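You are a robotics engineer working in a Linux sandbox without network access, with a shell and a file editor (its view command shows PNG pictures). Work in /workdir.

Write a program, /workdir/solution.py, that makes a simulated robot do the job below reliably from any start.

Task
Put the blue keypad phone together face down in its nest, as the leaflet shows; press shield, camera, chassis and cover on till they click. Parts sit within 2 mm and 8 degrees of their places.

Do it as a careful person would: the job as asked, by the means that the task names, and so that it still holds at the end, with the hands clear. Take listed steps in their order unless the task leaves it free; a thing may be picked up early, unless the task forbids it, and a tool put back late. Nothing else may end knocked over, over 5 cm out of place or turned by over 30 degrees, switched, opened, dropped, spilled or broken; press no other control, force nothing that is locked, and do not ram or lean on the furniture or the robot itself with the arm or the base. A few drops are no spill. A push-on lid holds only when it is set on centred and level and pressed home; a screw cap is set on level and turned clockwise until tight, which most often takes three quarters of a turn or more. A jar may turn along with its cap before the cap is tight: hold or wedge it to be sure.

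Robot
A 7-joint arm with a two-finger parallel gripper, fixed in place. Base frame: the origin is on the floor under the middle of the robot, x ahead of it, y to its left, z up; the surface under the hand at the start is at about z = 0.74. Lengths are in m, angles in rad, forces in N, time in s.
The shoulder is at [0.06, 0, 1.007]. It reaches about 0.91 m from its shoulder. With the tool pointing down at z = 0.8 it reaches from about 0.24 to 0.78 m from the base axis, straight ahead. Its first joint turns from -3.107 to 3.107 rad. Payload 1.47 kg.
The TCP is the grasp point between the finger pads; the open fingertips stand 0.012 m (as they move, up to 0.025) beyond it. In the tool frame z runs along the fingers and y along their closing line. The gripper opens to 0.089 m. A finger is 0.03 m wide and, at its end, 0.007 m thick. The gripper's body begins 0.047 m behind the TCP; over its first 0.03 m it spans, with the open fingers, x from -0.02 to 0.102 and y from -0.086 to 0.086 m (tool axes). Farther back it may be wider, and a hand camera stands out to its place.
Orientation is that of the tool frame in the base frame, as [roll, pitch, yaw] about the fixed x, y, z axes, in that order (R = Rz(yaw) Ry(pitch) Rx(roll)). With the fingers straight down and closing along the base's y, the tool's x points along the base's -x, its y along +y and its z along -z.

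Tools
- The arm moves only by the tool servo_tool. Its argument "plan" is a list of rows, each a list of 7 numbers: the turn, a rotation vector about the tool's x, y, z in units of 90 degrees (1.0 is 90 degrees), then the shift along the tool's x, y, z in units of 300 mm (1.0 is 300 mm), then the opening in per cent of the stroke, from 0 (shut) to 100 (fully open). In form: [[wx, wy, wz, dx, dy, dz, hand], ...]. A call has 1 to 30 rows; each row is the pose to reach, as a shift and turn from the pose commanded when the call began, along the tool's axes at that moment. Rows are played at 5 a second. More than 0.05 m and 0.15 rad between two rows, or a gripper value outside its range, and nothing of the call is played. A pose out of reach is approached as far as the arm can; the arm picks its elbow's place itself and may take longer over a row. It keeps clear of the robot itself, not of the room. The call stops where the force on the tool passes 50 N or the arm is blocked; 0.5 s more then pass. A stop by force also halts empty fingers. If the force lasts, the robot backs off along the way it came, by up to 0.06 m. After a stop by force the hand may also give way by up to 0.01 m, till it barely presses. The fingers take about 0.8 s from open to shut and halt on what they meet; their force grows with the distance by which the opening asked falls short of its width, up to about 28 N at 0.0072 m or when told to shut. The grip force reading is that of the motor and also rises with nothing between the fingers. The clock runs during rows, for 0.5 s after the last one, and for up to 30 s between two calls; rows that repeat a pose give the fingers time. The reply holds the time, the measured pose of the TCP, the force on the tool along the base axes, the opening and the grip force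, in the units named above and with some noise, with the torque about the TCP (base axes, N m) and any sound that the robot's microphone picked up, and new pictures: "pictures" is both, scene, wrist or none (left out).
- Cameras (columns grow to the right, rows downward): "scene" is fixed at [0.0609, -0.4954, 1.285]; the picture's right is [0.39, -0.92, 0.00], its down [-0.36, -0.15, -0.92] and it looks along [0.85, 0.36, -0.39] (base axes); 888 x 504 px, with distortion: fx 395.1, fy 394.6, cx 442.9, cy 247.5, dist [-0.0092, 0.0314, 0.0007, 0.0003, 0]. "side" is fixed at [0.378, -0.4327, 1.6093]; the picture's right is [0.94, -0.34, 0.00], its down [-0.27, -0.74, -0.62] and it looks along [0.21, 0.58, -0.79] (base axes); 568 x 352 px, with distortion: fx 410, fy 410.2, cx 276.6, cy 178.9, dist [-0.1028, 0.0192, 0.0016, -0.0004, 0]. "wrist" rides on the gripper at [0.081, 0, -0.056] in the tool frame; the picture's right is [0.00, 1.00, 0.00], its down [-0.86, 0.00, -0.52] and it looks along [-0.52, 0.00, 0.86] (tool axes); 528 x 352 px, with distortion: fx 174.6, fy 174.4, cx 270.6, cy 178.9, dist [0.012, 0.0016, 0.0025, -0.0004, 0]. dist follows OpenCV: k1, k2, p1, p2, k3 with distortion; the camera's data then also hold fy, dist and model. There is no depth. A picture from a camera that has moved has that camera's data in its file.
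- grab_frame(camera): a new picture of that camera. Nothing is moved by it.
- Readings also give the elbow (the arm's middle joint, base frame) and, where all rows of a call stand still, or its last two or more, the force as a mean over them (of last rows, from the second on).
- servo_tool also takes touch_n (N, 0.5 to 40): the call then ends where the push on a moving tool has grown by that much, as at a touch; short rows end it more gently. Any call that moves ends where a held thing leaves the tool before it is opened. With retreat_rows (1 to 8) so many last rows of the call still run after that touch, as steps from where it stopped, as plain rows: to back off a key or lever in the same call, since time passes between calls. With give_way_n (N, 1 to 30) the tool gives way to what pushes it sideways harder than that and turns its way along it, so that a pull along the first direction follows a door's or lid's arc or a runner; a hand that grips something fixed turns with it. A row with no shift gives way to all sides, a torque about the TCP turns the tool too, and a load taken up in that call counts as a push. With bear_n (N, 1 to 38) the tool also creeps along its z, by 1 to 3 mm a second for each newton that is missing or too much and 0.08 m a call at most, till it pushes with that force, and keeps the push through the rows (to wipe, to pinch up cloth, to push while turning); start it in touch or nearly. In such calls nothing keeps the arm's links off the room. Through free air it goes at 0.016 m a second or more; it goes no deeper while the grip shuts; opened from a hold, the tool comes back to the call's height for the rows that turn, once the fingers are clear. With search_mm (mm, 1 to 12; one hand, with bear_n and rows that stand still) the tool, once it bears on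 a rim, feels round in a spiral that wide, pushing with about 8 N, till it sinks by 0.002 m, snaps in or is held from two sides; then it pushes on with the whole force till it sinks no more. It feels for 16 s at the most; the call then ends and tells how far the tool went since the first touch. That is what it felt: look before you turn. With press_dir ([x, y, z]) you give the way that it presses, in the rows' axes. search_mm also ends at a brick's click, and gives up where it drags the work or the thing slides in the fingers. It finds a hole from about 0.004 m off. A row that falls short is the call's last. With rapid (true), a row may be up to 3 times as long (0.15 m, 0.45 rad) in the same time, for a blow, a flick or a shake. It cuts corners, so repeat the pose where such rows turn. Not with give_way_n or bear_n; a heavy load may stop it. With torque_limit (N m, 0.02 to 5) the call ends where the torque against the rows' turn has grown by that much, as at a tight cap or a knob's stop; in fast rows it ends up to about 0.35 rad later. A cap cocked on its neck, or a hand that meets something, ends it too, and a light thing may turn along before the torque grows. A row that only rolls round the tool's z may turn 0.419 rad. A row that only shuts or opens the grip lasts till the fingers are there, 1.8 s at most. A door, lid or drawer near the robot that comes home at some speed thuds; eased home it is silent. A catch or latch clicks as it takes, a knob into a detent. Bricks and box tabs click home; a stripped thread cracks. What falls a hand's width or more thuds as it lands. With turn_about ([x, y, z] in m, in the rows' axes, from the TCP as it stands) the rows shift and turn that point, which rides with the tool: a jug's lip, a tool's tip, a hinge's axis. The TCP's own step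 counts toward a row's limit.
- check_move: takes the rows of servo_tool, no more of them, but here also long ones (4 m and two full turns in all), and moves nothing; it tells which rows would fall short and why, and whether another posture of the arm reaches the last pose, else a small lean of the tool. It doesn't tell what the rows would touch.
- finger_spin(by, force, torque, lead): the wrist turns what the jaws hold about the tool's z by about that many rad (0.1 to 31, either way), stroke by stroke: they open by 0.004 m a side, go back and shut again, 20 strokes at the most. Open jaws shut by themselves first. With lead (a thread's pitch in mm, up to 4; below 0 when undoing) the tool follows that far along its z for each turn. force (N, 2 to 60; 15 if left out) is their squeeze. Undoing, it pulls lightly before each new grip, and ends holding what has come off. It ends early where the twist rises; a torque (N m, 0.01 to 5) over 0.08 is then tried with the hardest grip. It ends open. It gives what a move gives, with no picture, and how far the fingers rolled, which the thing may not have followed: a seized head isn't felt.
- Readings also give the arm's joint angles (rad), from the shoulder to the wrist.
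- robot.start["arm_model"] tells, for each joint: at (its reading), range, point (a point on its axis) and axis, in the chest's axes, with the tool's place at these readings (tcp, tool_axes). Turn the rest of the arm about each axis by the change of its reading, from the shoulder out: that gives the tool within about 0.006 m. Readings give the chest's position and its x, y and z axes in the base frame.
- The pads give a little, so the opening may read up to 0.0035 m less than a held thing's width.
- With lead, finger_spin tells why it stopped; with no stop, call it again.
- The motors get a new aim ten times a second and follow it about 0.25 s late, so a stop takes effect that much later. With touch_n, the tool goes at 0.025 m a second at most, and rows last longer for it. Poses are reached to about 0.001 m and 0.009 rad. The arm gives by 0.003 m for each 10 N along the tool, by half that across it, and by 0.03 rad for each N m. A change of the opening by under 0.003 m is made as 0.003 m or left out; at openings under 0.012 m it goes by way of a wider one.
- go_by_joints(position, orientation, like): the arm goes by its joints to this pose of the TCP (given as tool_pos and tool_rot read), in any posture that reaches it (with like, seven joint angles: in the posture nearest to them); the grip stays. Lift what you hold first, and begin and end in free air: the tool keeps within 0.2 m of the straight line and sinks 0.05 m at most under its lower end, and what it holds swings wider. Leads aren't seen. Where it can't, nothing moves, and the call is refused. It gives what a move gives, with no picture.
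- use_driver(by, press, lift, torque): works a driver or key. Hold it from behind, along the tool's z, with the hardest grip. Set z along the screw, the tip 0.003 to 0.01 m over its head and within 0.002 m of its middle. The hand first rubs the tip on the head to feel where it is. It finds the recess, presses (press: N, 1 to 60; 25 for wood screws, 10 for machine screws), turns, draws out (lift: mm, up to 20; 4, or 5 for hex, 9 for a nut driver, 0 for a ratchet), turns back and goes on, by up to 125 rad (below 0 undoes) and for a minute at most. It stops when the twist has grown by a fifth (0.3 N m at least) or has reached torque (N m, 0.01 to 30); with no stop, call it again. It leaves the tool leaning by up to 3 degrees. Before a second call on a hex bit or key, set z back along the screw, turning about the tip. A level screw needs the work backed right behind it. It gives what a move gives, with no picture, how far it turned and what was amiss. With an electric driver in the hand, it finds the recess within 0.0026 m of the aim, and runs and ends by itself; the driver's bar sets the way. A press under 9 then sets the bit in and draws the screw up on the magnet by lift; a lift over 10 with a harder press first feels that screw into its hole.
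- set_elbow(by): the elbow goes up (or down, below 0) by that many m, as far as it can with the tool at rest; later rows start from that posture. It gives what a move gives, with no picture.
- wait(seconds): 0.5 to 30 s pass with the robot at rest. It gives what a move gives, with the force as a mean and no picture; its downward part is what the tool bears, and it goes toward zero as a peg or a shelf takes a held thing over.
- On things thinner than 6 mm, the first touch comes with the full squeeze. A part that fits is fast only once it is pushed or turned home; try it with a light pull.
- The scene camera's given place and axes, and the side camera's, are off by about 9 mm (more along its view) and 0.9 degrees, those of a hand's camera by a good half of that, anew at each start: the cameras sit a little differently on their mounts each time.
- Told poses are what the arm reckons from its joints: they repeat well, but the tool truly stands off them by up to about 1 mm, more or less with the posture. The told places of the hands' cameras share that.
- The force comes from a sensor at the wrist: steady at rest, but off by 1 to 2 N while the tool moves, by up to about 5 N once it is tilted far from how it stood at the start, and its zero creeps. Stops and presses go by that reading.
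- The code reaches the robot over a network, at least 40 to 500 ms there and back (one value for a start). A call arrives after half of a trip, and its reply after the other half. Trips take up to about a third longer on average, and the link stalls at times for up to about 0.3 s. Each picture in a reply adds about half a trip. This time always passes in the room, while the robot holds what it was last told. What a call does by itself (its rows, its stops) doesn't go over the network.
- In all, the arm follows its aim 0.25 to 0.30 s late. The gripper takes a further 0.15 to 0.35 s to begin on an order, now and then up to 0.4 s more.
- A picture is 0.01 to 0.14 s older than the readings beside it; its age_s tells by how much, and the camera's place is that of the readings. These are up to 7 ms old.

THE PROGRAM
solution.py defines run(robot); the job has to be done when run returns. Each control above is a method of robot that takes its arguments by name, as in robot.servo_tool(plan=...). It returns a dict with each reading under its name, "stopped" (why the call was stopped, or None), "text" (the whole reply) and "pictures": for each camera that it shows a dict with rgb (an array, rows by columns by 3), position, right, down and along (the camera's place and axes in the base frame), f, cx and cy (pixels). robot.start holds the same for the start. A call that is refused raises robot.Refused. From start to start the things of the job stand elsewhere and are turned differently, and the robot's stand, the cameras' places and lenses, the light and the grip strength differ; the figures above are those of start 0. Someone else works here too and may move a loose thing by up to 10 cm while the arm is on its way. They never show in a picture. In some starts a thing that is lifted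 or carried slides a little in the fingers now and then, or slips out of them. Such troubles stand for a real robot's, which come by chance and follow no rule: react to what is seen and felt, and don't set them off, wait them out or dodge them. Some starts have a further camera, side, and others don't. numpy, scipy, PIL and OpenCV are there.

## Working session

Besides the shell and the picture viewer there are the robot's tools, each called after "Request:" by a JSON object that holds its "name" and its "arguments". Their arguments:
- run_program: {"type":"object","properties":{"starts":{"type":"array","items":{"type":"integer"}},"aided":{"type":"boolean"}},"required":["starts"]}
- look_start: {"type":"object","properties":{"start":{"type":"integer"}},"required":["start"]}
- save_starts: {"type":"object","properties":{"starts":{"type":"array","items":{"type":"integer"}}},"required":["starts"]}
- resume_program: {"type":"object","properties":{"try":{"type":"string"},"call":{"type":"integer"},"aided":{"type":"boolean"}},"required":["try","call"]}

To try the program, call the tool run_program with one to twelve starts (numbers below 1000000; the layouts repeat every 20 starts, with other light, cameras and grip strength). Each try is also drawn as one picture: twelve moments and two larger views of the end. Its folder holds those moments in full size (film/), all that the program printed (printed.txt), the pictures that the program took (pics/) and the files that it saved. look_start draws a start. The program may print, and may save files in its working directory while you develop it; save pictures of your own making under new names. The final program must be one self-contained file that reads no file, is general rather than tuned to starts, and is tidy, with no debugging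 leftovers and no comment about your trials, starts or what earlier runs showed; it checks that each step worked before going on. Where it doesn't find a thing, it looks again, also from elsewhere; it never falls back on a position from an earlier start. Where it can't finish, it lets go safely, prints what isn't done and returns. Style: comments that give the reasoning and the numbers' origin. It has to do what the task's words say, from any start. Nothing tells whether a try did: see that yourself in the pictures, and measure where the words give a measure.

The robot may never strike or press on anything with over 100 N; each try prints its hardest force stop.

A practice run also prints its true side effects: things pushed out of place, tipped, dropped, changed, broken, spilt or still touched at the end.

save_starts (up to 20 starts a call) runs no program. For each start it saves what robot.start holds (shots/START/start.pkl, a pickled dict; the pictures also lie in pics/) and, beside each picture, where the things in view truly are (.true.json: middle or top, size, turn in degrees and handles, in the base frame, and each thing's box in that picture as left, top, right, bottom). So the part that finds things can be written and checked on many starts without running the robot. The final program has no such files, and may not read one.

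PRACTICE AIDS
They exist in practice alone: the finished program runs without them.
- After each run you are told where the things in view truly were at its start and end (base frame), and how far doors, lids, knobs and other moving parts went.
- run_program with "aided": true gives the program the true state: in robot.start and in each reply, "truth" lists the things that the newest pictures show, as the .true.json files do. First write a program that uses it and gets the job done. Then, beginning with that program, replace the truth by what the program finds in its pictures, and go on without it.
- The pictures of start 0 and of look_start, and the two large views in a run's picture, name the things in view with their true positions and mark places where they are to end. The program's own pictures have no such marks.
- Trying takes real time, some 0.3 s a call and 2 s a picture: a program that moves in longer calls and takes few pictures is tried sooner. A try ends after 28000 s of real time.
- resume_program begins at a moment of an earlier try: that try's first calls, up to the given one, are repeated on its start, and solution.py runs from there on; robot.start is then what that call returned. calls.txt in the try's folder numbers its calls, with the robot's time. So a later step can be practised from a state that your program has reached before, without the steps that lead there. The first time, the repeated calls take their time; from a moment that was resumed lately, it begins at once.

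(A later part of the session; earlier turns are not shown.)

```bash
cd /workdir && sed -n 760,1080p solution.py
```

```text
    w, h, _ = PARTS[name].size
    corners = box((-w / 2, w / 2), (-h / 2, h / 2), (0,))
    return np.abs(apply(inv(A) @ B, corners) - corners)[:, :2].max()


# ---------------------------------------------------------------------------------------------
# The job
# ---------------------------------------------------------------------------------------------

NEST_FLOOR = 754.0      # roughly, 14 mm over the table; it is then felt
REST, ON_MAT, ON_TABLE, ON_PHONE = -1.0, -8.0, -14.0, 6.0       # heights from the nest's floor
OVER_SHELL, OVER_FENCES = 4.1, 7.1      # there fingertips clear the shell's outer wall, and the board's fences

# Viewpoints in the nest's frame that take in the rests to its left and right.
STATION = [(-215, 80), (-215, -10), (-215, -100), (215, -100), (215, -10), (215, 80)]

# Looks at the nest: the hand's turn, lean and height, and the point under the camera. The turned
# ones tell the camera's place from the nest's; those from far aside tell its turn.
NEST_VIEWS = [(0, 0.3, 85, 0, 15), (0, 0.3, 70, 120, 10), (0, 0.3, 70, -120, 10),
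              (1.4, 0, 55, -15, 0), (-1.4, 0, 55, 15, 0), (0, 0.45, 36, 0, 0), (0, 0, 35, 0, 60)]

Load = namedtuple('Load', 'grip held')          # held: the part's pose in the tool's frame


class Unfinished(Exception):
    """The job can't be brought to its end."""


class Jam(Exception):
    """A part is kept from going home by what lies under it."""


class Assembly:
    def __init__(self, robot):
        self.arm = Arm(robot)
        self.nest = pose(z=NEST_FLOOR)
        self.placed = {}        # poses of what sits in the nest
        self.spots = {}         # where each loose part was last seen
        self.rests = {}         # where each was first picked up
        self.seat = None        # where the part in hand is to go
        self.load = None        # what the hand holds
        self.back = 125.0       # how far behind the nest's middle the table is known to be free
        self.levels = [0.0]     # how much higher than drawn the seated parts have felt

    # --- getting about

    def travel(self, T, opening=None, **options):
        """To T, crossing with the fingertips 7 mm over the finished phone, the highest thing here."""
        A, height = self.arm.aim, self.nest[2, 3] + 24
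        stops = [raised(P, height) for P in (A, T) if raised(P, height)[2, 3] > P[2, 3] + 1]
        self.arm.go(*(stops if distance(A, T) > 8 else []), T, opening=opening, **options)

    def within_reach(self, T, point, most=0.3):
        """The tool pose T, tipped outward about `point` as far as the arm needs."""
        pivot = pose(*point, yaw_of(self.nest))
        for tilt in np.arange(0, most + 0.01, 0.03):
            P = pivot @ twist([0, 0, 0, tilt, 0, 0]) @ inv(pivot) @ T
            if reachable(P):
                break
        return P

    def over(self, point, H, height):
        """The tool, turned like H, with its camera straight over `point` and its tips `height` up."""
        T = H.copy()
        T[:2, 3] = point[:2] - (T[:3, :3] @ (self.arm.mount @ self.arm.mount_error)[:3, 3])[:2]
        T[2, 3] = point[2]
        return raised(self.within_reach(raised(T, point[2] + height), point), point[2] + height)

    def roomy(self, T):
        """The camera's housing must clear the side wall, and the leaflet, which leans back by 25
        degrees."""
        housing = box((self.arm.mount[0, 3] + 25,), (-20, 20), (-47,))
        x, y, z = apply(inv(self.nest) @ T, housing).T
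        return (y < self.back + 0.47 * (z - ON_TABLE)).all() and (x > -405).all()

    def top_view(self, name, T, grip, opening=None, ahead=0.0):
        """A picture from straight over a part, or over its seat. Taking both alike cancels most of
        what error is left in the camera's place. The lens sees only 14 degrees ahead of straight
        down, so it goes toward a long part's far end. With no grip to go by, it looks outward."""
        H = T @ grip.tool if grip else hand(bearing(T), 0.3)
        ahead = max(ahead, PARTS[name].size[1] / 2 - 18 if grip else 0) * unit(yaw_of(H))
        level = max(T[2, 3], self.nest[2, 3] + REST)
        self.travel(self.over((*(T[:2, 3] + ahead), level), H, 26), opening)
        return self.arm.look()

    # --- the nest

    def find_nest(self):
        """Looks ahead and to both sides from close by the robot, where there is surely room. The
        nest's top end is the one away from the robot."""
        arm = self.arm
        arm.go_by_joints(pose(400, 60, 1020) @ hand(0.4, 0.75))
        for height in (1020, 1100):
            for heading in (0.4, 1.1, -0.3, 1.8, -1.0):
                arm.go(pose(400, 60, height) @ hand(heading, 0.75), opening=STROKE)
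                view = arm.look(margin=6)
                T = self.sight_nest(view, pose(*(SHOULDER[:2] + 500 * unit(heading)), NEST_FLOOR), 500, np.pi)
                if T is not None:
                    turn = 0 if T[:2, 1] @ unit(bearing(T)) > 0 else np.pi
                    self.nest = pose(*T[:2, 3], NEST_FLOOR, yaw_of(T) + turn)
                    # Looking round may have twisted the upper arm; this sets the elbow upright.
                    arm.go_by_joints(pose(*(SHOULDER[:2] + 520 * unit(bearing(T))), 900) @ hand(bearing(T)))
                    return
        raise Unfinished('the nest is not in sight')

    @staticmethod
    def sight_nest(view, around, radius, turn):
        """The nest scores over 0.55, other things on the bench about 0.3 at most."""
        for T in [P for _, P in search(view, NEST, TABLE, around, radius, turn)] + [around]:
            f = fit([view], NEST, T, TABLE, spread=(20, 20, 20, 1e-4, 1e-4, 0.3), coarse=7)
            if f.score * f.seen > 0.48:
                return f.pose
        return None

    def calibrate(self):
        """The hand camera sits up to 20 mm and a degree off its told place. Looks at the nest from
        all sides and a touch on its floor give that error and the nest's pose together."""
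        arm, looks = self.arm, []
        for turn, lean, height, x, y in NEST_VIEWS:
            for higher in (0, 30, 60):
                H = self.nest @ hand(Q + turn, lean)
                self.travel(self.over(apply(self.nest, (x, y, 0)), H, height + higher))
                view = arm.look(margin=6)
                T = self.sight_nest(view, self.nest, 40, 0.15)
                if T is not None:
                    looks.append((view, fit([view], NEST, T, TABLE, spread=FREE, coarse=0)))
                    self.adjust(looks, NEST_FLOOR)
                    break
        if len(looks) < len(NEST_VIEWS) - 1:
            raise Unfinished('the nest is not seen well enough')
        floors = []
        for heading in (Q, 0):
            self.travel(above(self.nest, tip(0) + 8) @ hand(heading), opening=0)
            arm.grip(0)
            floors.append(arm.sound_height(16))
            arm.rise(8)
        if None in floors:
            raise Unfinished('no floor is felt in the nest')
        self.adjust(looks, np.mean(floors))

    def adjust(self, looks, floor):
        """The camera's error and the nest's pose that agree best with the looks taken so far."""
        arm_noise = np.diag([0.15, 0.15, 0.15, 1e-3, 1e-3, 1e-3]) ** 2
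        terms = [(view.told, inv(view.camera) @ f.pose, np.linalg.cholesky(inv(inv(f.info) + arm_noise)).T)
                 for view, f in looks]
        scale = np.array([8, 8, 8, 0.015, 0.015, 0.015, 8, 8, 0.015])

        def misses(p):
            T = pose(p[6], p[7], floor, p[8])
            return np.concatenate([W @ untwist(inv(told @ twist(p[:6]) @ sight) @ T) for told, sight, W in terms]
                                  + [(p / scale)[:6]])

        guess = [*untwist(self.arm.mount_error), *self.nest[:2, 3], yaw_of(self.nest)]
        p = least_squares(misses, guess, loss='soft_l1', f_scale=2, x_scale=scale).x
        self.arm.mount_error = twist(p[:6])
        self.nest = pose(p[6], p[7], floor, p[8])

    # --- finding parts

    def look_round(self, points, height):
        """Pictures from over the given points of the nest's frame."""
        views = []
        for x, y in points:
            self.travel(self.over(apply(self.nest, (x, y, 0)), self.nest @ hand(Q, 0.3), height), STROKE)
            views.append(self.arm.look())
        return views

    def scene(self, name, T):
        """The ground's colour at T, and the other things there."""
        if distance(T, self.nest) > 100:
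            return MAT if T[2, 3] > self.nest[2, 3] + ON_MAT - 1.5 else TABLE, []
        return TABLE, [(NEST, self.nest)] + [(seated(n), P) for n, P in self.placed.items() if n != name]

    def matches(self, name, view, around, radius, turn, ground=MAT):
        """Poses of the part near `around`, each with its likeness: the mean of the search's score,
        which weighs hue, and the fit's, which weighs shape. From close by, true parts reach 0.6
        and look-alikes 0.5 at most."""
        solids, found = DRAWINGS[name], []
        for score, T in search(view, solids, ground, around, radius, min(turn, TURN_SEEN.get(name, turn))):
            if score > 0.25:
                f = fit([view], solids, T, *self.scene(name, T), spread_for(name, FLAT))
                found.append(((score + f.score * f.seen) / 2, name, f.pose))
        return found

    def scan(self, name, views, level, yaw, turn):
        """Matches anywhere in the pictures. Only what lies on the phone can be in the nest."""
        ground, found = {ON_TABLE: TABLE, ON_PHONE: GREEN}.get(level, MAT), []
        for view in views:
            around = pose(*view.camera[:2, 3], self.nest[2, 3] + level, yaw)
            found += self.matches(name, view, around, 1.2 * (view.camera[2, 3] - around[2, 3]), turn, ground)
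        if level == ON_PHONE:
            return [m for m in found if covers(DRAWINGS['shell'], self.nest, m[2])]
        return [m for m in found if not covers(NEST, self.nest, m[2])]

    def survey(self, height):
        """Finds the loose parts on their rests. The likeliest match claims its place first, so a
        detail of one part is not taken for another. Gives the pictures."""
        views, spots = self.look_round(STATION, height), {}
        found = [m for name in PARTS if name not in self.placed for m in
                 self.scan(name, views, REST, yaw_of(self.nest) + (Q if name == 'cover' else 0), 0.5)]
        for likeness, name, T in sorted(found, key=lambda m: -m[0]):
            if likeness > 0.48 and name not in spots and is_free(name, T, spots):
                spots[name] = T
        # The round motor is taken to lie like its neighbour.
        if 'motor' in spots:
            spots['motor'][:3, :3] = spots.get('torch', self.nest)[:3, :3]
        self.spots.update(spots)
        # The leaflet stands at least 70 mm behind the last row of parts.
        self.back = max([self.back] + [(inv(self.nest) @ T)[1, 3] + 70 for T in spots.values()])
        return views

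    def strays(self, name, views):
        """The three likeliest places of a part that has left its rest, turned any way."""
        others = {n: T for n, T in self.spots.items() if n not in self.placed}
        found = [m for level in (REST, ON_MAT, ON_TABLE, ON_PHONE)
                 for m in self.scan(name, views, level, yaw_of(self.spots[name]), np.pi)]
        places = []
        for likeness, _, T in sorted(found, key=lambda m: -m[0]):
            if likeness > 0.4 and is_free(name, T, others) and all(distance(T, P) > 8 for P in places):
                places.append(T)
        return places[:3]

    def guesses(self, name):
        """Where to look for a part: where it was, round that, and then all over the station."""
        yield self.spots[name]
        x, y = np.clip((inv(self.nest) @ self.spots[name])[:2, 3], (-300, -300), (400, self.back - 50))
        yield from self.strays(name, self.look_round([(x, y + 20)], 60))
        for height in (42, 110):
            views = self.survey(height) + self.look_round([(0, 80), (0, -100)], height)
            yield self.spots[name]
            yield from self.strays(name, views)

    def locate(self, name):
        """The part's pose, and a picture from over it."""
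        for T in self.guesses(name):
            x, y = (inv(self.nest) @ T)[:2, 3]
            if not (-370 < x < 430 and -270 < y < self.back - 40):
                continue
            view = self.top_view(name, T, self.plan_grip(name, T), min(STROKE, PARTS[name].size[0] + 14))
            found = self.matches(name, view, T, 12, 0.3, self.scene(name, T)[0])
            likeness, _, T = max(found, key=lambda m: m[0], default=(0, name, T))
            if likeness > 0.52:
                self.spots[name] = T
                return T, view
        raise Unfinished(f'the {name} is not in sight')

    def seat_view(self, name, grip):
        """Over the phone's bare lower end the picture would hold too little to go by, so it is
        taken no farther down than 20 mm from the middle. A hand that leans far would hide the phone."""
        if lean_of(grip.tool) > 0.3:
            grip = grip_on(name, 0.3, 0)
        return self.top_view(name, self.seat, grip, STROKE if is_long(name) else 60, -20 - PARTS[name].seat[1])

    def follow(self, name, view, extra=()):
        """Follows the phone, which shifts in its nest, and sets the part's seat by it. The seat is
        then set by the bare carrier, since the loose parts in it have some play. That fit has less
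        to go by and is not kept; for the shell it needs both ends in view, as for a long part."""
        carrier = PARTS[name].carrier
        if carrier == 'nest':
            return
        shell, whole = self.placed['shell'], []
        for n, P in self.placed.items():
            M = inv(shell) @ P
            whole += [s._replace(outlines=[o @ M[:2, :2].T + M[:2, 3] for o in s.outlines],
                                 z0=s.z0 + M[2, 3], z1=s.z1 + M[2, 3]) for s in seated(n)]
        f = fit([view], whole, shell, TABLE, [(NEST, self.nest), *extra], NUDGED, 1.5)
        if f.score < 0.25:
            return
        self.placed = {n: f.pose @ inv(shell) @ P for n, P in self.placed.items()}
        self.seat = self.seat_of(name)
        if carrier == 'shell' and not is_long(name):
            return
        T, bare = self.placed[carrier], deepcopy(view)
        loose = [(seated(n), P) for n, P in self.placed.items() if is_after(n, carrier) and not is_long(n)]
        for solids, P in [*loose, *extra]:
            corners = corners_of(solids)
            bare.hide(P, corners + np.sign(corners) * (0.7, 0.7, 0))
        if carrier == 'shell':
            # Only its rim shows now, between dark gaps of unknown width; its colour marks it out.
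            bare.hue = BLUISH
        ground, others = self.scene(carrier, T)
        f = fit([bare], seated(carrier), T, ground, [*others, *extra], NUDGED, 0)
        if f.score > 0.45:
            self.seat = f.pose @ pose(*PARTS[name].seat)

    # --- picking and placing

    def hand_at_seat(self, name, held):
        """A hand that is turned sideways gains no reach by leaning. It may tip, part and all, by
        up to 12 degrees: 2 mm across these small parts."""
        return self.within_reach(self.seat @ inv(held), self.seat[:3, 3], 0.21 if PARTS[name].turn else 0)

    def plan_grip(self, name, T, skews=(0.0,)):
        """The most upright grip that the arm reaches both at T and at the seat. It stays near the
        middle, since the rails under a long part stick out from 33 mm on."""
        options = [(0, shift) for shift in PARTS[name].shifts] + [(lean, 0) for lean in np.arange(0.15, 0.8, 0.1)]
        for _, lean, shift, skew in sorted((lean + abs(shift) / 150 + abs(skew), lean, shift, skew)
                                           for lean, shift in options for skew in skews):
            grip = grip_on(name, lean, shift, skew)
            if all(reachable(P) and self.roomy(P) for P in (T @ grip.tool, self.hand_at_seat(name, inv(grip.tool)))):
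                return grip
        return None

    def close_on(self, name, T, grip, top):
        """Brings the open fingers round the part, and gives its pose. A second look from half way,
        before their shadow falls on it, gives its height if it is off its rest."""
        arm, part, solids = self.arm, PARTS[name], DRAWINGS[name]
        halfway = raised(T @ grip.tool, self.nest[2, 3] + 25)
        halfway[:2, 3] = (halfway[:2, 3] + arm.aim[:2, 3]) / 2
        self.travel(halfway, min(STROKE, grip.width + 12))
        slant = arm.look()
        f = fit([top, slant], solids, T, *self.scene(name, T), spread_for(name, LEVEL), 4)
        score = compare(slant, solids, f.pose, *self.scene(name, T), 0.7)[2]
        if score < 0.1:
            raise Hitch(f'the {name} is not where it was')
        if score > 0.4 and abs(f.pose[2, 3] - T[2, 3]) > 3:
            T = self.spots[name] = f.pose
        goal = T @ grip.tool
        if covers(NEST, self.nest, T) and 'board' in self.placed:
            # Lower down, the fingers would take hold of the shell too, or of a fence on the board.
            lowest = self.nest[2, 3] + (OVER_SHELL if name == 'chassis' else OVER_FENCES)
```

```bash
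cd /workdir && sed -n 1080,1380p solution.py
```

```text
            lowest = self.nest[2, 3] + (OVER_SHELL if name == 'chassis' else OVER_FENCES)
            goal = above(goal, max(0, lowest - toe_height(goal, grip.width)))
        self.travel(above(goal, 9), step=15)
        if arm.feel(9, force=3, step=2.3):
            # Off its rest the fingers meet the ground, and grip what stands over that.
            goal = above(goal, max(0, arm.tool[2, 3] - goal[2, 3] + 0.3))
            if toe_height(goal, grip.width) > T[2, 3] + part.size[2] - 0.5:
                raise Hitch(f'the fingers do not get round the {name}')
        arm.land(goal, 0.45, 5)
        return T

    def swing(self, name, T, top):
        """A long part that lies across the arm's way is out of reach for a square grip. Fingers that
        close on it askew turn it on its rails till it is square to them, and so within reach."""
        arm = self.arm
        off = wrap(bearing(T) - yaw_of(T) - Q, np.pi)
        grip = self.plan_grip(name, T, np.sign(off) * np.arange(0.3, 0.65, 0.1))
        if grip is None or not is_long(name):
            raise Unfinished(f'the {name} is out of reach')
        T = self.close_on(name, T, grip, top)
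        arm.grip(PARTS[name].size[0] - SQUEEZE)
        arm.grip(min(STROKE, grip.width + 12))
        arm.go(above(arm.aim, 20), step=5)
        turned = T @ pose(yaw=wrap(heading_of(grip.tool) - Q))
        for _, P in search(arm.look(), DRAWINGS[name], MAT, turned, 30, 0.6, 1):
            self.spots[name] = P

    def pick(self, name, T, grip, top):
        arm = self.arm
        T = self.close_on(name, T, grip, top)
        arm.grip(grip.width - SQUEEZE)
        # A good grip reads within 0.5 mm of the part's width. A wider one has caught something else too.
        if not arm.holds() or arm.opening > grip.width + 0.9:
            raise Hitch(f'the {name} is not gripped as it should be')
        # The pads centre the part and square it; along them it stays where it lay.
        view = arm.look(grip.width, 0.5)
        x, _, z, _, pitch, _ = untwist(inv(T @ grip.tool) @ view.tool)
        self.load = Load(grip, inv(grip.tool @ twist([x, 0, z, 0, pitch, 0])))
        self.rests.setdefault(name, T)
        arm.go(above(arm.aim, 10), step=3)

    def place(self, name):
        """The fingers reach below the part, so it is let go with their tips 1 mm over the phone, and
        slides down between them. That also leaves a push fit free to follow its lead-in; held
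        fast, it would jerk the phone into line and make the loose parts hop."""
        arm, part, (grip, held) = self.arm, PARTS[name], self.load
        goal, seat = self.hand_at_seat(name, held), self.seat[2, 3]
        foot = apply(goal @ held, corners_of(DRAWINGS[name][:1]) * (1, 1, 0))[:, 2].min()
        hover = above(goal, 1.0 + seat + max(part.rim - foot, part.deck - toe_height(goal, grip.width)))
        self.travel(above(hover, 4), step=20)
        arm.land(hover, 0.2, max(part.size) / 2)
        if not arm.holds():
            raise Hitch(f'the {name} slipped out')
        self.load, self.spots[name] = None, self.seat
        arm.let_go(grip.width)

    # --- seating

    def inspect(self, name, view):
        """Where the part lies, measured against its carrier in one picture. If it is not found in its
        seat, it is sought round that, on top of its neighbours."""
        T = above(self.seat, PROUD if name in PUSH_FITS else 0)
        solids, (ground, others), spread = seated(name), self.scene(name, T), spread_for(name, FLAT)
        pattern, backdrop = DRAWINGS[name], GREEN
        if name == 'camera':
            # Its dark edges are lost in its dark fence; only its round lens stands out.
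            body, *solids = DRAWINGS[name]
            pattern, ground, backdrop, others, spread = solids, body.top, body.top, [], spread_for('motor', FLAT)
        f = fit([view], solids, T, ground, others, spread, 1.5)
        if f.score < 0.6:
            for _, P in search(view, pattern, backdrop, T, 10, spread[5], 2):
                P = above(P, FENCE if misfit(name, T, P) > NEAR else 0)
                f = max(f, fit([view], solids, P, ground, others, spread, 1.5), key=lambda f: f.score)
        if f.score < 0.3:
            raise Hitch(f'the {name} is not seen in its seat')
        if not is_long(name):
            self.follow(name, view, [(seated(name), f.pose)])
        self.spots[name] = above(f.pose, self.seat[2, 3] - f.pose[2, 3])
        return self.spots[name]

    def pat(self, name, point):
        """Sets the shut fingers on a point of the part; gives how much higher it stands than drawn.
        Fingers that have to tip for reach are set down by their lower edge: on the small camera
        right at its middle, or a press would cock it."""
        arm = self.arm
        P = point @ pose(z=tip(0)) @ hand(0)
        if not reachable(P):
            heading, ahead = (Q, FINGER) if name == 'camera' else (0, 2.5)
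            P = self.within_reach(point @ pose(0, ahead, tip(0)) @ hand(heading), point[:3, 3])
        self.travel(above(P, 9), 0)
        arm.grip(0)
        arm.land(above(P, 4), 0.5, 1)
        height = arm.sound_height(8)
        if height is None:
            raise Hitch(f'the {name} is not felt in its seat')
        return height - point[2, 3]

    def rub(self, T, beyond):
        """Draws a part that rides on its fence toward its seat under the fingers. The fence stops
        it, so the fingers go `beyond` mm farther, for the arm's give and the phone's play in its nest."""
        arm = self.arm
        shift, turn = self.seat[:3, 3] - T[:3, 3], wrap(yaw_of(self.seat) - yaw_of(T))
        shift *= 1 + beyond / max(np.linalg.norm(shift), 0.3)
        arm.play([pose(*(t * shift)) @ T @ pose(yaw=t * turn) @ inv(T) @ arm.aim
                  for t in (*np.linspace(0, 1, 8), 1, 1)], bear_n=3)

    def skim(self, name, T, choice):
        """A rubber pad clings to the shell and can't be rubbed along. So the slanted end of the shut
        fingers skims in over its raised edge, at the height of a pad that is home, and pushes it
        only till it drops in. `choice` counts down from the edge that stands out most."""
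        arm, (w, h, top) = self.arm, PARTS[name].size
        strokes = []
        for way, depth, width in ((0, w, h), (Q, h, w), (2 * Q, w, h), (-Q, h, w)):
            aside = max(width / 2 - 8, 0)
            edges = [T @ pose(yaw=way) @ pose(-depth / 2, y) for y in (-aside, aside)]
            home = self.seat @ pose(yaw=way) @ pose(-depth / 2)
            out, E = max(((-(inv(home) @ E)[0, 3], E) for E in edges), key=lambda e: e[0])
            P = (E @ pose(-1.2, 0, top + 0.1 + np.median(self.levels)) @ twist([0, 0, 0, 0, -0.35, 0])
                 @ pose(FINGER, 0, tip(0)) @ hand(0 if 0 <= way <= Q else 2 * Q))
            if reachable(P):
                strokes.append((out, E[:3, 0], P))
        if not strokes:
            raise Hitch(f'the edges of the {name} are out of reach')
        out, way, P = sorted(strokes, key=lambda s: -s[0])[choice % len(strokes)]
        self.travel(above(P, 6), 0)
        arm.land(above(P, 2), 0.25, 1)
        arm.go(P, pose(*((out + 4) * way)) @ P, step=0.7)
        arm.rise(8)

    def square(self, grip):
        """The camera clicks only if it lies square to about 2 degrees, which no picture tells; from a
        leaning hand it falls less true than that. Fingers that close on it where it lies square it."""
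        arm, P = self.arm, self.seat @ grip.tool
        P = above(P, self.nest[2, 3] + OVER_FENCES - toe_height(P, grip.width))
        self.travel(above(P, 6), grip.width + 8)
        arm.land(P, 0.2, 5)
        arm.grip(grip.width - SQUEEZE)
        arm.let_go(grip.width)

    def press(self):
        """Presses harder step by step till the click, and lets up again."""
        arm, heard = self.arm, self.arm.clicks
        for force in range(8, 39, 5):
            arm.bear(force)
            if arm.clicks > heard:
                break
        for lighter in np.linspace(np.clip(arm.force[2], 2, force), 2, 2 + force // 10)[1:]:
            arm.bear(lighter)

    def sim_astray(self, view, T):
        """Whether the SIM, the lightest part, has hopped out of its seat as the chassis came down at
        T. It shows through the chassis' window, within 1.2 mm of the middle if it is home."""
        home = self.seat_of('SIM')
        window = T @ inv(self.seat) @ home
        f = fit([view], DRAWINGS['SIM'], window, BLACK)
        return f.score < 0.3 or min(distance(window, f.pose), distance(home, f.pose)) > 1.8

    def settle(self, name, grip, clicks):
        """Looks and feels that the part is in its seat, where its fence leaves it 0.8 mm of play, and
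        clicks it home if it is a push fit. `clicks` is how many had been heard before."""
        arm, level = self.arm, np.median(self.levels)
        for attempt in range(8):
            view = self.seat_view(name, grip)
            T = self.inspect(name, view)
            off = misfit(name, self.seat, T)
            proud = PROUD if name in PUSH_FITS and arm.clicks == clicks else 0
            if off > (RUBBED if attempt < (2 if proud else 4) else NEAR):
                self.pick(name, T, self.plan_grip(name, T) or grip, view)
                raise Hitch(f'the {name} lay beside its seat')
            if name == 'chassis' and proud and (attempt == 4 or self.sim_astray(view, T)):
                raise Jam('something under the chassis is out of place')

            # A part that a rub does not move and that lies low is in, and only seen amiss. The
            # ends of a long push fit are seen only to 2 mm or so, but its click tells the truth.
            allowed = 1.3 + min(attempt, 3) * (0.6 if is_long(name) else 0.3)
            if proud and is_long(name) and attempt % 2 == 0:
                allowed = 3.0
            if name == 'camera' and proud and off < allowed and (attempt or lean_of(grip.tool) > 0.1):
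                self.square(grip)
            height = max(self.pat(name, T @ pose(*point)) for point in PARTS[name].pats) - proud
            if height < level - 2:
                raise Hitch(f'the {name} is not felt in its seat')
            home = height < level + (0.65 if attempt < 3 else 0.8) and off < allowed
            if home and proud:
                self.press()
            elif not home and name not in KEY_PADS:
                self.rub(T, 1 + min(attempt, 2))
            arm.rise(8)
            if not home and name in KEY_PADS:
                self.skim(name, T, 0 if off > 1.2 else attempt % 3)

            if home and (name not in PUSH_FITS or arm.clicks > clicks):
                # The touch may have pushed it the last of the way.
                if off > 0.7 and not is_long(name):
                    T = self.inspect(name, self.seat_view(name, grip))
                if name in PUSH_FITS or misfit(name, self.seat, T) < allowed + 0.3:
                    self.placed[name] = T
                    self.levels.append(height)
                    return
        raise Unfinished(f'the {name} does not go home')

    # --- the steps in order

    def back_off(self, name):
        """After a hitch: up and a little back, and on with the part if it is still in the hand."""
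        arm = self.arm
        if self.load and not arm.holds():
            T = arm.tool @ self.load.held
            self.load, self.spots[name] = None, pose(*T[:2, 3], self.nest[2, 3] + REST, yaw_of(T))
        if not self.load and arm.holds():
            arm.grip(min(STROKE, arm.opening + 8))
        self.retreat(25)

    def retreat(self, by):
        arm = self.arm
        arm.rise(20)
        arm.play(arm.line(arm.aim, pose(*(-by * unit(bearing(arm.aim))), by) @ arm.aim, 20))

    def seat_of(self, name):
        return self.placed.get(PARTS[name].carrier, self.nest) @ pose(*PARTS[name].seat)

    def recheck(self, name):
        """Looks that fitting its neighbours has not knocked a part out of its seat."""
        self.seat = self.seat_of(name)
        del self.placed[name]
        with suppress(Hitch):
            T = self.inspect(name, self.seat_view(name, grip_on(name, 0, 0)))
            if misfit(name, self.seat, T) < 1.6:
                self.placed[name] = T
                return
        self.install(name)

    def take_off(self, name, grip):
        """Lays a part that won't go home back on its rest, and puts right what lies under it."""
        self.seat, T = self.rests[name], above(self.spots[name], PROUD)
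        self.pick(name, T, grip, self.top_view(name, T, grip, STROKE))
        self.place(name)
        for hidden in HIDES[name]:
            self.recheck(hidden)
        self.seat = self.seat_of(name)

    def install(self, name):
        """Finds, fetches and seats a part. After a hitch it goes on from wherever the part is then."""
        self.seat, clicks = self.seat_of(name), self.arm.clicks
        for _ in range(8):
            try:
                if self.load is None:
                    grip = self.plan_grip(name, self.spots[name]) or grip_on(name, 0, 0)
                    if name != 'shell' and distance(self.spots[name], self.nest) > 100:
                        self.follow(name, self.seat_view(name, grip))
                    T, top = self.locate(name)
                    if misfit(name, self.seat, T) > RUBBED:
                        grip = self.plan_grip(name, T)
                        if grip is None:
                            self.swing(name, T, top)
                            continue
                        self.pick(name, T, grip, top)
                if self.load:
                    grip = self.load.grip
                    self.place(name)
                return self.settle(name, grip, clicks)
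            except Jam as why:
                print(f'{name}: {why}; taking it off again')
                self.take_off(name, grip)
            except Hitch as why:
                print(f'{name}: {why}; trying again')
                self.back_off(name)
        raise Unfinished(f'the {name} would not go into its seat')

    def run(self):
        self.find_nest()
        self.calibrate()
        # The search for a part that the survey misses begins on the free table before the nest.
        self.spots = dict.fromkeys(PARTS, self.nest @ pose(0, -150, REST))
        self.survey(42)
        for name in PARTS:
            for hidden in HIDES.get(name, ())[:-1]:     # the last of them has only just been looked at
                self.recheck(hidden)
            self.install(name)

    def withdraw(self):
        """Lets go just over what lies under the hand, and goes up and back toward the robot."""
        arm = self.arm
        arm.aim = arm.tool
        if arm.holds():
            arm.feel(45, step=3)
            arm.grip(min(STROKE, arm.opening + 8))
        self.retreat(80)


def run(robot):
    job = Assembly(robot)
    try:
        job.run()
    except (Unfinished, Hitch, robot.Refused, np.linalg.LinAlgError) as why:
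        print(f'Not done: {why}. Still to be fitted:', ', '.join(n for n in PARTS if n not in job.placed))
    finally:
        job.withdraw()
```

Request:
{"name": "run_program", "arguments": {"starts": [170,171,172,173,174,175,176,177,178,319]}}

```text
start 170: the program ran to its end; ended at 1040 s after 534 calls; force stops 0; side effects: none; picture: runs/061_start170/film.png
truly, at the start (base frame, m): blue front shell middle [0.548, 0.066, 0.756], turned -83.0 degrees; white number pad middle [0.668, -0.287, 0.755], turned -100.0 degrees; green menu pad middle [0.533, -0.191, 0.755], turned -100.0 degrees; long green board middle [0.525, 0.241, 0.754], turned -83.0 degrees; small screen module middle [0.682, -0.213, 0.754], turned -100.0 degrees; black earpiece middle [0.606, -0.201, 0.754], turned -100.0 degrees; white torch module middle [0.587, -0.306, 0.755], turned -100.0 degrees; coin motor middle [0.578, -0.357, 0.755], turned -100.0 degrees; ringer speaker middle [0.52, -0.265, 0.755], turned -100.0 degrees; yellow sim card middle [0.507, -0.336, 0.753], turned -100.0 degrees; small grey battery middle [0.679, 0.092, 0.756], turned -83.0 degrees; steel board shield middle [0.655, -0.363, 0.755], turned -100.0 degrees; square camera middle [0.596, -0.254, 0.755], turned -100.0 degrees; rear chassis middle [0.537, 0.154, 0.757], turned -83.0 degrees; blue battery cover middle [0.662, 0.221, 0.756], turned 7.0 degrees; housing rest middle [0.591, 0.161, 0.746], turned -83.0 degrees
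truly, at the end (base frame, m): blue front shell middle [0.639, -0.053, 0.757], turned -90.0 degrees; white number pad middle [0.605, -0.053, 0.756], turned -90.0 degrees; green menu pad middle [0.633, -0.053, 0.756], turned -91.0 degrees; long green board middle [0.639, -0.053, 0.76], turned -90.0 degrees; small screen module middle [0.663, -0.052, 0.757], turned -90.0 degrees; black earpiece middle [0.69, -0.053, 0.757], turned -89.0 degrees; white torch module middle [0.685, -0.068, 0.762], turned -90.0 degrees; coin motor middle [0.685, -0.038, 0.761], turned -90.0 degrees; ringer speaker middle [0.593, -0.053, 0.762], turned -90.0 degrees; yellow sim card middle [0.63, -0.053, 0.76], turned -91.0 degrees; small grey battery middle [0.63, -0.053, 0.765], turned -90.0 degrees; steel board shield middle [0.666, -0.053, 0.761], turned -91.0 degrees; square camera middle [0.686, -0.053, 0.762], turned -90.0 degrees; rear chassis middle [0.639, -0.053, 0.761], turned -90.0 degrees; blue battery cover middle [0.639, -0.053, 0.766], turned -90.0 degrees; housing rest middle [0.591, 0.161, 0.746], turned -83.0 degrees

start 171: the program ran to its end; ended at 982 s after 536 calls; force stops 0; side effects: none; picture: runs/061_start171/film.png
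truly, at the start (base frame, m): blue front shell middle [0.507, 0.085, 0.756], turned -94.0 degrees; white number pad middle [0.651, -0.228, 0.755], turned -87.0 degrees; green menu pad middle [0.497, -0.166, 0.755], turned -87.0 degrees; long green board middle [0.52, 0.26, 0.754], turned -94.0 degrees; small screen module middle [0.647, -0.153, 0.754], turned -87.0 degrees; black earpiece middle [0.57, -0.159, 0.754], turned -87.0 degrees; white torch module middle [0.576, -0.265, 0.755], turned -87.0 degrees; coin motor middle [0.579, -0.317, 0.755], turned -87.0 degrees; ringer speaker middle [0.502, -0.241, 0.755], turned -87.0 degrees; yellow sim card middle [0.506, -0.313, 0.753], turned -87.0 degrees; small grey battery middle [0.641, 0.084, 0.756], turned -94.0 degrees; steel board shield middle [0.656, -0.304, 0.755], turned -87.0 degrees; square camera middle [0.573, -0.212, 0.755], turned -87.0 degrees; rear chassis middle [0.514, 0.173, 0.757], turned -94.0 degrees; blue battery cover middle [0.65, 0.213, 0.756], turned -4.0 degrees; module rest middle [0.58, -0.237, 0.746], turned -87.0 degrees
truly, at the end (base frame, m): blue front shell middle [0.639, -0.053, 0.757], turned -90.0 degrees; white number pad middle [0.605, -0.053, 0.756], turned -91.0 degrees; green menu pad middle [0.633, -0.053, 0.756], turned -90.0 degrees; long green board middle [0.639, -0.053, 0.76], turned -90.0 degrees; small screen module middle [0.664, -0.053, 0.757], turned -90.0 degrees; black earpiece middle [0.69, -0.053, 0.757], turned -90.0 degrees; white torch module middle [0.686, -0.068, 0.762], turned -90.0 degrees; ringer speaker middle [0.593, -0.053, 0.762], turned -90.0 degrees; yellow sim card middle [0.63, -0.053, 0.76], turned -90.0 degrees; small grey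 battery middle [0.63, -0.053, 0.765], turned -90.0 degrees; steel board shield middle [0.666, -0.053, 0.761], turned -89.0 degrees; rear chassis middle [0.639, -0.053, 0.761], turned -90.0 degrees; blue battery cover middle [0.639, -0.053, 0.766], turned -90.0 degrees; module rest middle [0.58, -0.237, 0.746], turned -87.0 degrees; housing rest middle [0.569, 0.169, 0.746], turned -94.0 degrees; leaflet middle [0.87, -0.12, 0.873], turned -85.0 degrees

start 172: the program ran to its end; ended at 997 s after 534 calls; force stops 0; side effects: none; picture: runs/061_start172/film.png
truly, at the start (base frame, m): blue front shell middle [0.233, 0.596, 0.756], turned -37.0 degrees; white number pad middle [0.595, 0.397, 0.755], turned -63.0 degrees; green menu pad middle [0.43, 0.39, 0.755], turned -63.0 degrees; long green board middle [0.094, 0.703, 0.754], turned -37.0 degrees; small screen module middle [0.56, 0.464, 0.754], turned -63.0 degrees; black earpiece middle [0.493, 0.427, 0.754], turned -63.0 degrees; white torch module middle [0.542, 0.333, 0.755], turned -63.0 degrees; coin motor middle [0.566, 0.287, 0.755], turned -63.0 degrees; ringer speaker middle [0.464, 0.324, 0.755], turned -63.0 degrees; yellow sim card middle [0.497, 0.26, 0.753], turned -63.0 degrees; small grey battery middle [0.308, 0.706, 0.756], turned -37.0 degrees; steel board shield middle [0.63, 0.329, 0.755], turned -63.0 degrees; square camera middle [0.517, 0.38, 0.755], turned -63.0 degrees; rear chassis middle [0.163, 0.649, 0.757], turned -37.0 degrees; blue battery cover middle [0.205, 0.785, 0.756], turned 53.0 degrees; housing rest middle [0.197, 0.693, 0.746], turned -37.0 degrees
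truly, at the end (base frame, m): blue front shell middle [0.418, 0.555, 0.757], turned -45.0 degrees; white number pad middle [0.395, 0.532, 0.756], turned -45.0 degrees; green menu pad middle [0.414, 0.552, 0.756], turned -45.0 degrees; long green board middle [0.418, 0.555, 0.76], turned -45.0 degrees; small screen module middle [0.436, 0.573, 0.757], turned -45.0 degrees; black earpiece middle [0.455, 0.591, 0.757], turned -45.0 degrees; white torch module middle [0.462, 0.577, 0.762], turned -45.0 degrees; coin motor middle [0.441, 0.598, 0.761], turned -44.0 degrees; ringer speaker middle [0.385, 0.523, 0.762], turned -45.0 degrees; yellow sim card middle [0.412, 0.549, 0.76], turned -45.0 degrees; small grey battery middle [0.412, 0.549, 0.765], turned -45.0 degrees; steel board shield middle [0.437, 0.574, 0.761], turned -45.0 degrees; square camera middle [0.452, 0.588, 0.762], turned -46.0 degrees; rear chassis middle [0.418, 0.555, 0.761], turned -45.0 degrees; blue battery cover middle [0.418, 0.555, 0.766], turned -45.0 degrees; module rest middle [0.533, 0.36, 0.746], turned -63.0 degrees

start 173: the program ran to its end; ended at 1109 s after 530 calls; force stops 0; side effects: none; picture: runs/061_start173/film.png
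truly, at the start (base frame, m): blue front shell middle [0.602, 0.13, 0.756], turned -92.0 degrees; white number pad middle [0.629, -0.233, 0.755], turned -105.0 degrees; green menu pad middle [0.503, -0.127, 0.755], turned -105.0 degrees; long green board middle [0.608, 0.306, 0.754], turned -92.0 degrees; small screen module middle [0.649, -0.161, 0.754], turned -105.0 degrees; black earpiece middle [0.574, -0.143, 0.754], turned -105.0 degrees; white torch module middle [0.546, -0.245, 0.755], turned -105.0 degrees; coin motor middle [0.533, -0.295, 0.755], turned -105.0 degrees; ringer speaker middle [0.483, -0.199, 0.755], turned -105.0 degrees; yellow sim card middle [0.464, -0.268, 0.753], turned -105.0 degrees; small grey battery middle [0.735, 0.134, 0.756], turned -92.0 degrees; steel board shield middle [0.609, -0.307, 0.755], turned -105.0 degrees; square camera middle [0.56, -0.194, 0.755], turned -105.0 degrees; rear chassis middle [0.605, 0.218, 0.757], turned -92.0 degrees; blue battery cover middle [0.74, 0.264, 0.756], turned -2.0 degrees; module rest middle [0.558, -0.219, 0.746], turned -105.0 degrees
truly, at the end (base frame, m): blue front shell middle [0.639, -0.003, 0.757], turned -90.0 degrees; white number pad middle [0.605, -0.003, 0.756], turned -90.0 degrees; green menu pad middle [0.633, -0.003, 0.756], turned -90.0 degrees; long green board middle [0.639, -0.003, 0.76], turned -90.0 degrees; small screen module middle [0.663, -0.003, 0.757], turned -90.0 degrees; ringer speaker middle [0.592, -0.003, 0.762], turned -90.0 degrees; yellow sim card middle [0.63, -0.003, 0.76], turned -90.0 degrees; small grey battery middle [0.63, -0.003, 0.765], turned -90.0 degrees; steel board shield middle [0.666, -0.003, 0.761], turned -90.0 degrees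; rear chassis middle [0.639, -0.003, 0.761], turned -90.0 degrees; blue battery cover middle [0.639, -0.003, 0.766], turned -90.0 degrees; module rest middle [0.558, -0.219, 0.746], turned -105.0 degrees; housing rest middle [0.66, 0.216, 0.746], turned -92.0 degrees; leaflet middle [0.913, -0.036, 0.873], turned -88.0 degrees

start 174: the program ran to its end; ended at 1160 s after 551 calls; force stops 0; side effects: none; picture: runs/061_start174/film.png
truly, at the start (base frame, m): blue front shell middle [0.52, 0.151, 0.756], turned -100.0 degrees; white number pad middle [0.686, -0.174, 0.755], turned -74.0 degrees; green menu pad middle [0.523, -0.149, 0.755], turned -74.0 degrees; long green board middle [0.551, 0.325, 0.754], turned -100.0 degrees; small screen module middle [0.665, -0.102, 0.754], turned -74.0 degrees; black earpiece middle [0.592, -0.126, 0.754], turned -74.0 degrees; white torch module middle [0.622, -0.227, 0.755], turned -74.0 degrees; coin motor middle [0.636, -0.277, 0.755], turned -74.0 degrees; ringer speaker middle [0.544, -0.221, 0.755], turned -74.0 degrees; yellow sim card middle [0.564, -0.29, 0.753], turned -74.0 degrees; small grey battery middle [0.652, 0.136, 0.756], turned -100.0 degrees; steel board shield middle [0.708, -0.248, 0.755], turned -74.0 degrees; square camera middle [0.607, -0.177, 0.755], turned -74.0 degrees; rear chassis middle [0.535, 0.238, 0.757], turned -100.0 degrees; blue battery cover middle [0.675, 0.264, 0.756], turned -10.0 degrees; module rest middle [0.619, -0.199, 0.746], turned -74.0 degrees
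truly, at the end (base frame, m): blue front shell middle [0.639, -0.003, 0.757], turned -90.0 degrees; white number pad middle [0.605, -0.003, 0.756], turned -90.0 degrees; green menu pad middle [0.633, -0.003, 0.756], turned -90.0 degrees; long green board middle [0.639, -0.003, 0.76], turned -90.0 degrees; small screen module middle [0.663, -0.003, 0.757], turned -90.0 degrees; ringer speaker middle [0.593, -0.003, 0.762], turned -90.0 degrees; yellow sim card middle [0.63, -0.003, 0.76], turned -90.0 degrees; small grey battery middle [0.63, -0.003, 0.765], turned -90.0 degrees; steel board shield middle [0.666, -0.003, 0.761], turned -90.0 degrees; rear chassis middle [0.639, -0.003, 0.761], turned -90.0 degrees; blue battery cover middle [0.639, -0.003, 0.766], turned -90.0 degrees; module rest middle [0.619, -0.199, 0.746], turned -74.0 degrees; housing rest middle [0.59, 0.228, 0.746], turned -100.0 degrees; leaflet middle [0.918, -0.001, 0.873], turned -91.0 degrees

start 175: the program ran to its end; ended at 1066 s after 562 calls; force stops 0; side effects: none; picture: runs/061_start175/film.png
truly, at the start (base frame, m): blue front shell middle [0.406, 0.546, 0.756], turned -42.0 degrees; white number pad middle [0.704, 0.313, 0.755], turned -39.0 degrees; green menu pad middle [0.555, 0.241, 0.755], turned -39.0 degrees; long green board middle [0.276, 0.665, 0.754], turned -42.0 degrees; small screen module middle [0.646, 0.36, 0.754], turned -39.0 degrees; ringer speaker middle [0.613, 0.194, 0.755], turned -39.0 degrees; yellow sim card middle [0.668, 0.148, 0.753], turned -39.0 degrees; small grey battery middle [0.489, 0.649, 0.756], turned -42.0 degrees; steel board shield middle [0.764, 0.264, 0.755], turned -39.0 degrees; rear chassis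 middle [0.341, 0.605, 0.757], turned -42.0 degrees; blue battery cover middle [0.394, 0.737, 0.756], turned 48.0 degrees; module rest middle [0.662, 0.254, 0.746], turned -39.0 degrees
truly, at the end (base frame, m): blue front shell middle [0.524, 0.45, 0.757], turned -45.0 degrees; white number pad middle [0.501, 0.426, 0.756], turned -45.0 degrees; green menu pad middle [0.521, 0.446, 0.756], turned -45.0 degrees; long green board middle [0.525, 0.45, 0.76], turned -45.0 degrees; small screen module middle [0.543, 0.468, 0.757], turned -45.0 degrees; ringer speaker middle [0.492, 0.417, 0.762], turned -45.0 degrees; yellow sim card middle [0.519, 0.444, 0.76], turned -45.0 degrees; small grey battery middle [0.518, 0.444, 0.765], turned -45.0 degrees; steel board shield middle [0.544, 0.469, 0.761], turned -45.0 degrees; rear chassis middle [0.524, 0.45, 0.761], turned -45.0 degrees; blue battery cover middle [0.524, 0.45, 0.766], turned -45.0 degrees; module rest middle [0.662, 0.254, 0.746], turned -39.0 degrees; housing rest middle [0.378, 0.646, 0.746], turned -42.0 degrees; leaflet middle [0.732, 0.653, 0.873], turned -44.0 degrees

start 176: the program ran to its end; ended at 1092 s after 544 calls; force stops 0; side effects: none; picture: runs/061_start176/film.png
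truly, at the start (base frame, m): blue front shell middle [0.307, 0.593, 0.756], turned -40.0 degrees; white number pad middle [0.597, 0.351, 0.755], turned -59.0 degrees; green menu pad middle [0.433, 0.334, 0.755], turned -59.0 degrees; long green board middle [0.173, 0.707, 0.754], turned -40.0 degrees; small screen module middle [0.559, 0.415, 0.754], turned -59.0 degrees; black earpiece middle [0.494, 0.374, 0.754], turned -59.0 degrees; white torch module middle [0.549, 0.283, 0.755], turned -59.0 degrees; coin motor middle [0.575, 0.238, 0.755], turned -59.0 degrees; ringer speaker middle [0.472, 0.269, 0.755], turned -59.0 degrees; yellow sim card middle [0.509, 0.208, 0.753], turned -59.0 degrees; small grey battery middle [0.387, 0.7, 0.756], turned -40.0 degrees; steel board shield middle [0.637, 0.285, 0.755], turned -59.0 degrees; square camera middle [0.521, 0.328, 0.755], turned -59.0 degrees; rear chassis middle [0.24, 0.65, 0.757], turned -40.0 degrees; blue battery cover middle [0.288, 0.784, 0.756], turned 50.0 degrees; module rest middle [0.538, 0.31, 0.746], turned -59.0 degrees
truly, at the end (base frame, m): blue front shell middle [0.454, 0.52, 0.757], turned -45.0 degrees; white number pad middle [0.43, 0.497, 0.756], turned -45.0 degrees; green menu pad middle [0.45, 0.516, 0.756], turned -45.0 degrees; long green board middle [0.454, 0.52, 0.76], turned -45.0 degrees; small screen module middle [0.471, 0.537, 0.757], turned -45.0 degrees; ringer speaker middle [0.421, 0.487, 0.762], turned -45.0 degrees; yellow sim card middle [0.447, 0.513, 0.76], turned -45.0 degrees; small grey battery middle [0.447, 0.514, 0.765], turned -46.0 degrees; steel board shield middle [0.473, 0.539, 0.761], turned -44.0 degrees; rear chassis middle [0.454, 0.52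, 0.761], turned -45.0 degrees; blue battery cover middle [0.454, 0.52, 0.766], turned -45.0 degrees; module rest middle [0.538, 0.31, 0.746], turned -59.0 degrees; housing rest middle [0.275, 0.693, 0.746], turned -40.0 degrees; leaflet middle [0.709, 0.63, 0.873], turned -49.0 degrees

start 177: the program ran to its end; ended at 1036 s after 542 calls; force stops 0; side effects: none; picture: runs/061_start177/film.png
truly, at the start (base frame, m): blue front shell middle [0.356, 0.484, 0.756], turned -30.0 degrees; white number pad middle [0.707, 0.327, 0.755], turned -39.0 degrees; green menu pad middle [0.558, 0.254, 0.755], turned -39.0 degrees; long green board middle [0.204, 0.572, 0.754], turned -30.0 degrees; small screen module middle [0.649, 0.374, 0.754], turned -39.0 degrees; black earpiece middle [0.602, 0.313, 0.754], turned -39.0 degrees; white torch module middle [0.684, 0.246, 0.755], turned -39.0 degrees; coin motor middle [0.725, 0.214, 0.755], turned -39.0 degrees; ringer speaker middle [0.617, 0.207, 0.755], turned -39.0 degrees; yellow sim card middle [0.673, 0.162, 0.753], turned -39.0 degrees; small grey battery middle [0.416, 0.603, 0.756], turned -30.0 degrees; steel board shield middle [0.767, 0.278, 0.755], turned -39.0 degrees; square camera middle [0.643, 0.28, 0.755], turned -39.0 degrees; rear chassis middle [0.28, 0.528, 0.757], turned -30.0 degrees; blue battery cover middle [0.303, 0.668, 0.756], turned 60.0 degrees; housing rest middle [0.307, 0.575, 0.746], turned -30.0 degrees
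truly, at the end (base frame, m): blue front shell middle [0.524, 0.45, 0.757], turned -45.0 degrees; white number pad middle [0.501, 0.426, 0.756], turned -45.0 degrees; green menu pad middle [0.52, 0.446, 0.756], turned -45.0 degrees; long green board middle [0.524, 0.45, 0.76], turned -45.0 degrees; small screen module middle [0.542, 0.467, 0.757], turned -45.0 degrees; black earpiece middle [0.561, 0.486, 0.757], turned -45.0 degrees; white torch module middle [0.568, 0.472, 0.762], turned -45.0 degrees; coin motor middle [0.546, 0.493, 0.761], turned -45.0 degrees; ringer speaker middle [0.491, 0.417, 0.762], turned -46.0 degrees; yellow sim card middle [0.518, 0.443, 0.76], turned -45.0 degrees; small grey battery middle [0.518, 0.443, 0.765], turned -45.0 degrees; steel board shield middle [0.543, 0.469, 0.761], turned -45.0 degrees; square camera middle [0.557, 0.483, 0.762], turned -44.0 degrees; rear chassis middle [0.524, 0.45, 0.761], turned -45.0 degrees; blue battery cover middle [0.524, 0.45, 0.766], turned -45.0 degrees; module rest middle [0.665, 0.268, 0.746], turned -39.0 degrees

start 178: the program ran to its end; ended at 1155 s after 575 calls; force stops 0; side effects: none; picture: runs/061_start178/film.png
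truly, at the start (base frame, m): blue front shell middle [0.586, 0.149, 0.756], turned -93.0 degrees; white number pad middle [0.681, -0.125, 0.755], turned -75.0 degrees; green menu pad middle [0.518, -0.096, 0.755], turned -75.0 degrees; long green board middle [0.595, 0.324, 0.754], turned -93.0 degrees; small screen module middle [0.661, -0.053, 0.754], turned -75.0 degrees; black earpiece middle [0.587, -0.074, 0.754], turned -75.0 degrees; white torch module middle [0.615, -0.177, 0.755], turned -75.0 degrees; coin motor middle [0.628, -0.227, 0.755], turned -75.0 degrees; ringer speaker middle [0.537, -0.168, 0.755], turned -75.0 degrees; yellow sim card middle [0.555, -0.238, 0.753], turned -75.0 degrees; small grey battery middle [0.719, 0.15, 0.756], turned -93.0 degrees; steel board shield middle [0.7, -0.199, 0.755], turned -75.0 degrees; square camera middle [0.601, -0.125, 0.755], turned -75.0 degrees; rear chassis middle [0.59, 0.236, 0.757], turned -93.0 degrees; blue battery cover middle [0.725, 0.28, 0.756], turned -3.0 degrees; housing rest middle [0.645, 0.234, 0.746], turned -93.0 degrees
truly, at the end (base frame, m): blue front shell middle [0.639, 0.047, 0.757], turned -90.0 degrees; white number pad middle [0.605, 0.047, 0.756], turned -90.0 degrees; green menu pad middle [0.633, 0.047, 0.756], turned -90.0 degrees; long green board middle [0.638, 0.047, 0.76], turned -90.0 degrees; small screen module middle [0.663, 0.047, 0.757], turned -90.0 degrees; white torch module middle [0.685, 0.032, 0.762], turned -90.0 degrees; ringer speaker middle [0.592, 0.046, 0.762], turned -91.0 degrees; yellow sim card middle [0.629, 0.046, 0.76], turned -90.0 degrees; small grey battery middle [0.63, 0.047, 0.765], turned -90.0 degrees; steel board shield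 middle [0.665, 0.046, 0.761], turned -90.0 degrees; rear chassis middle [0.639, 0.047, 0.761], turned -90.0 degrees; blue battery cover middle [0.639, 0.047, 0.766], turned -90.0 degrees; module rest middle [0.612, -0.148, 0.746], turned -75.0 degrees; housing rest middle [0.645, 0.234, 0.746], turned -93.0 degrees; leaflet middle [0.912, 0.112, 0.873], turned -95.0 degrees

start 319: the program ran to its end; ended at 1043 s after 544 calls; force stops 0; side effects: none; picture: runs/061_start319/film.png
truly, at the start (base frame, m): blue front shell middle [0.265, 0.546, 0.756], turned -61.0 degrees; white number pad middle [0.621, 0.41, 0.755], turned -45.0 degrees; green menu pad middle [0.466, 0.353, 0.755], turned -45.0 degrees; long green board middle [0.179, 0.7, 0.754], turned -61.0 degrees; small screen module middle [0.568, 0.463, 0.754], turned -45.0 degrees; black earpiece middle [0.515, 0.407, 0.754], turned -45.0 degrees; white torch module middle [0.59, 0.332, 0.755], turned -45.0 degrees; coin motor middle [0.627, 0.295, 0.755], turned -45.0 degrees; ringer speaker middle [0.519, 0.3, 0.755], turned -45.0 degrees; yellow sim card middle [0.57, 0.249, 0.753], turned -45.0 degrees; small grey battery middle [0.377, 0.619, 0.756], turned -61.0 degrees; steel board shield middle [0.676, 0.356, 0.755], turned -45.0 degrees; rear chassis middle [0.222, 0.623, 0.757], turned -61.0 degrees; blue battery cover middle [0.313, 0.732, 0.756], turned 29.0 degrees; module rest middle [0.574, 0.355, 0.746], turned -45.0 degrees; housing rest middle [0.27, 0.65, 0.746], turned -61.0 degrees
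truly, at the end (base frame, m): blue front shell middle [0.489, 0.556, 0.757], turned -45.0 degrees; white number pad middle [0.465, 0.532, 0.756], turned -45.0 degrees; green menu pad middle [0.485, 0.552, 0.756], turned -45.0 degrees; long green board middle [0.489, 0.556, 0.76], turned -45.0 degrees; small screen module middle [0.506, 0.573, 0.757], turned -45.0 degrees; black earpiece middle [0.525, 0.592, 0.757], turned -44.0 degrees; white torch module middle [0.533, 0.578, 0.762], turned -45.0 degrees; coin motor middle [0.511, 0.6, 0.761], turned -42.0 degrees; ringer speaker middle [0.456, 0.523, 0.762], turned -45.0 degrees; yellow sim card middle [0.483, 0.55, 0.76], turned -45.0 degrees; small grey battery middle [0.483, 0.55, 0.765], turned -45.0 degrees; steel board shield middle [0.508, 0.575, 0.761], turned -46.0 degrees; rear chassis middle [0.489, 0.556, 0.761], turned -45.0 degrees; blue battery cover middle [0.489, 0.556, 0.766], turned -45.0 degrees; module rest middle [0.574, 0.355, 0.746], turned -45.0 degrees; housing rest middle [0.27, 0.65, 0.746], turned -61.0 degrees
```

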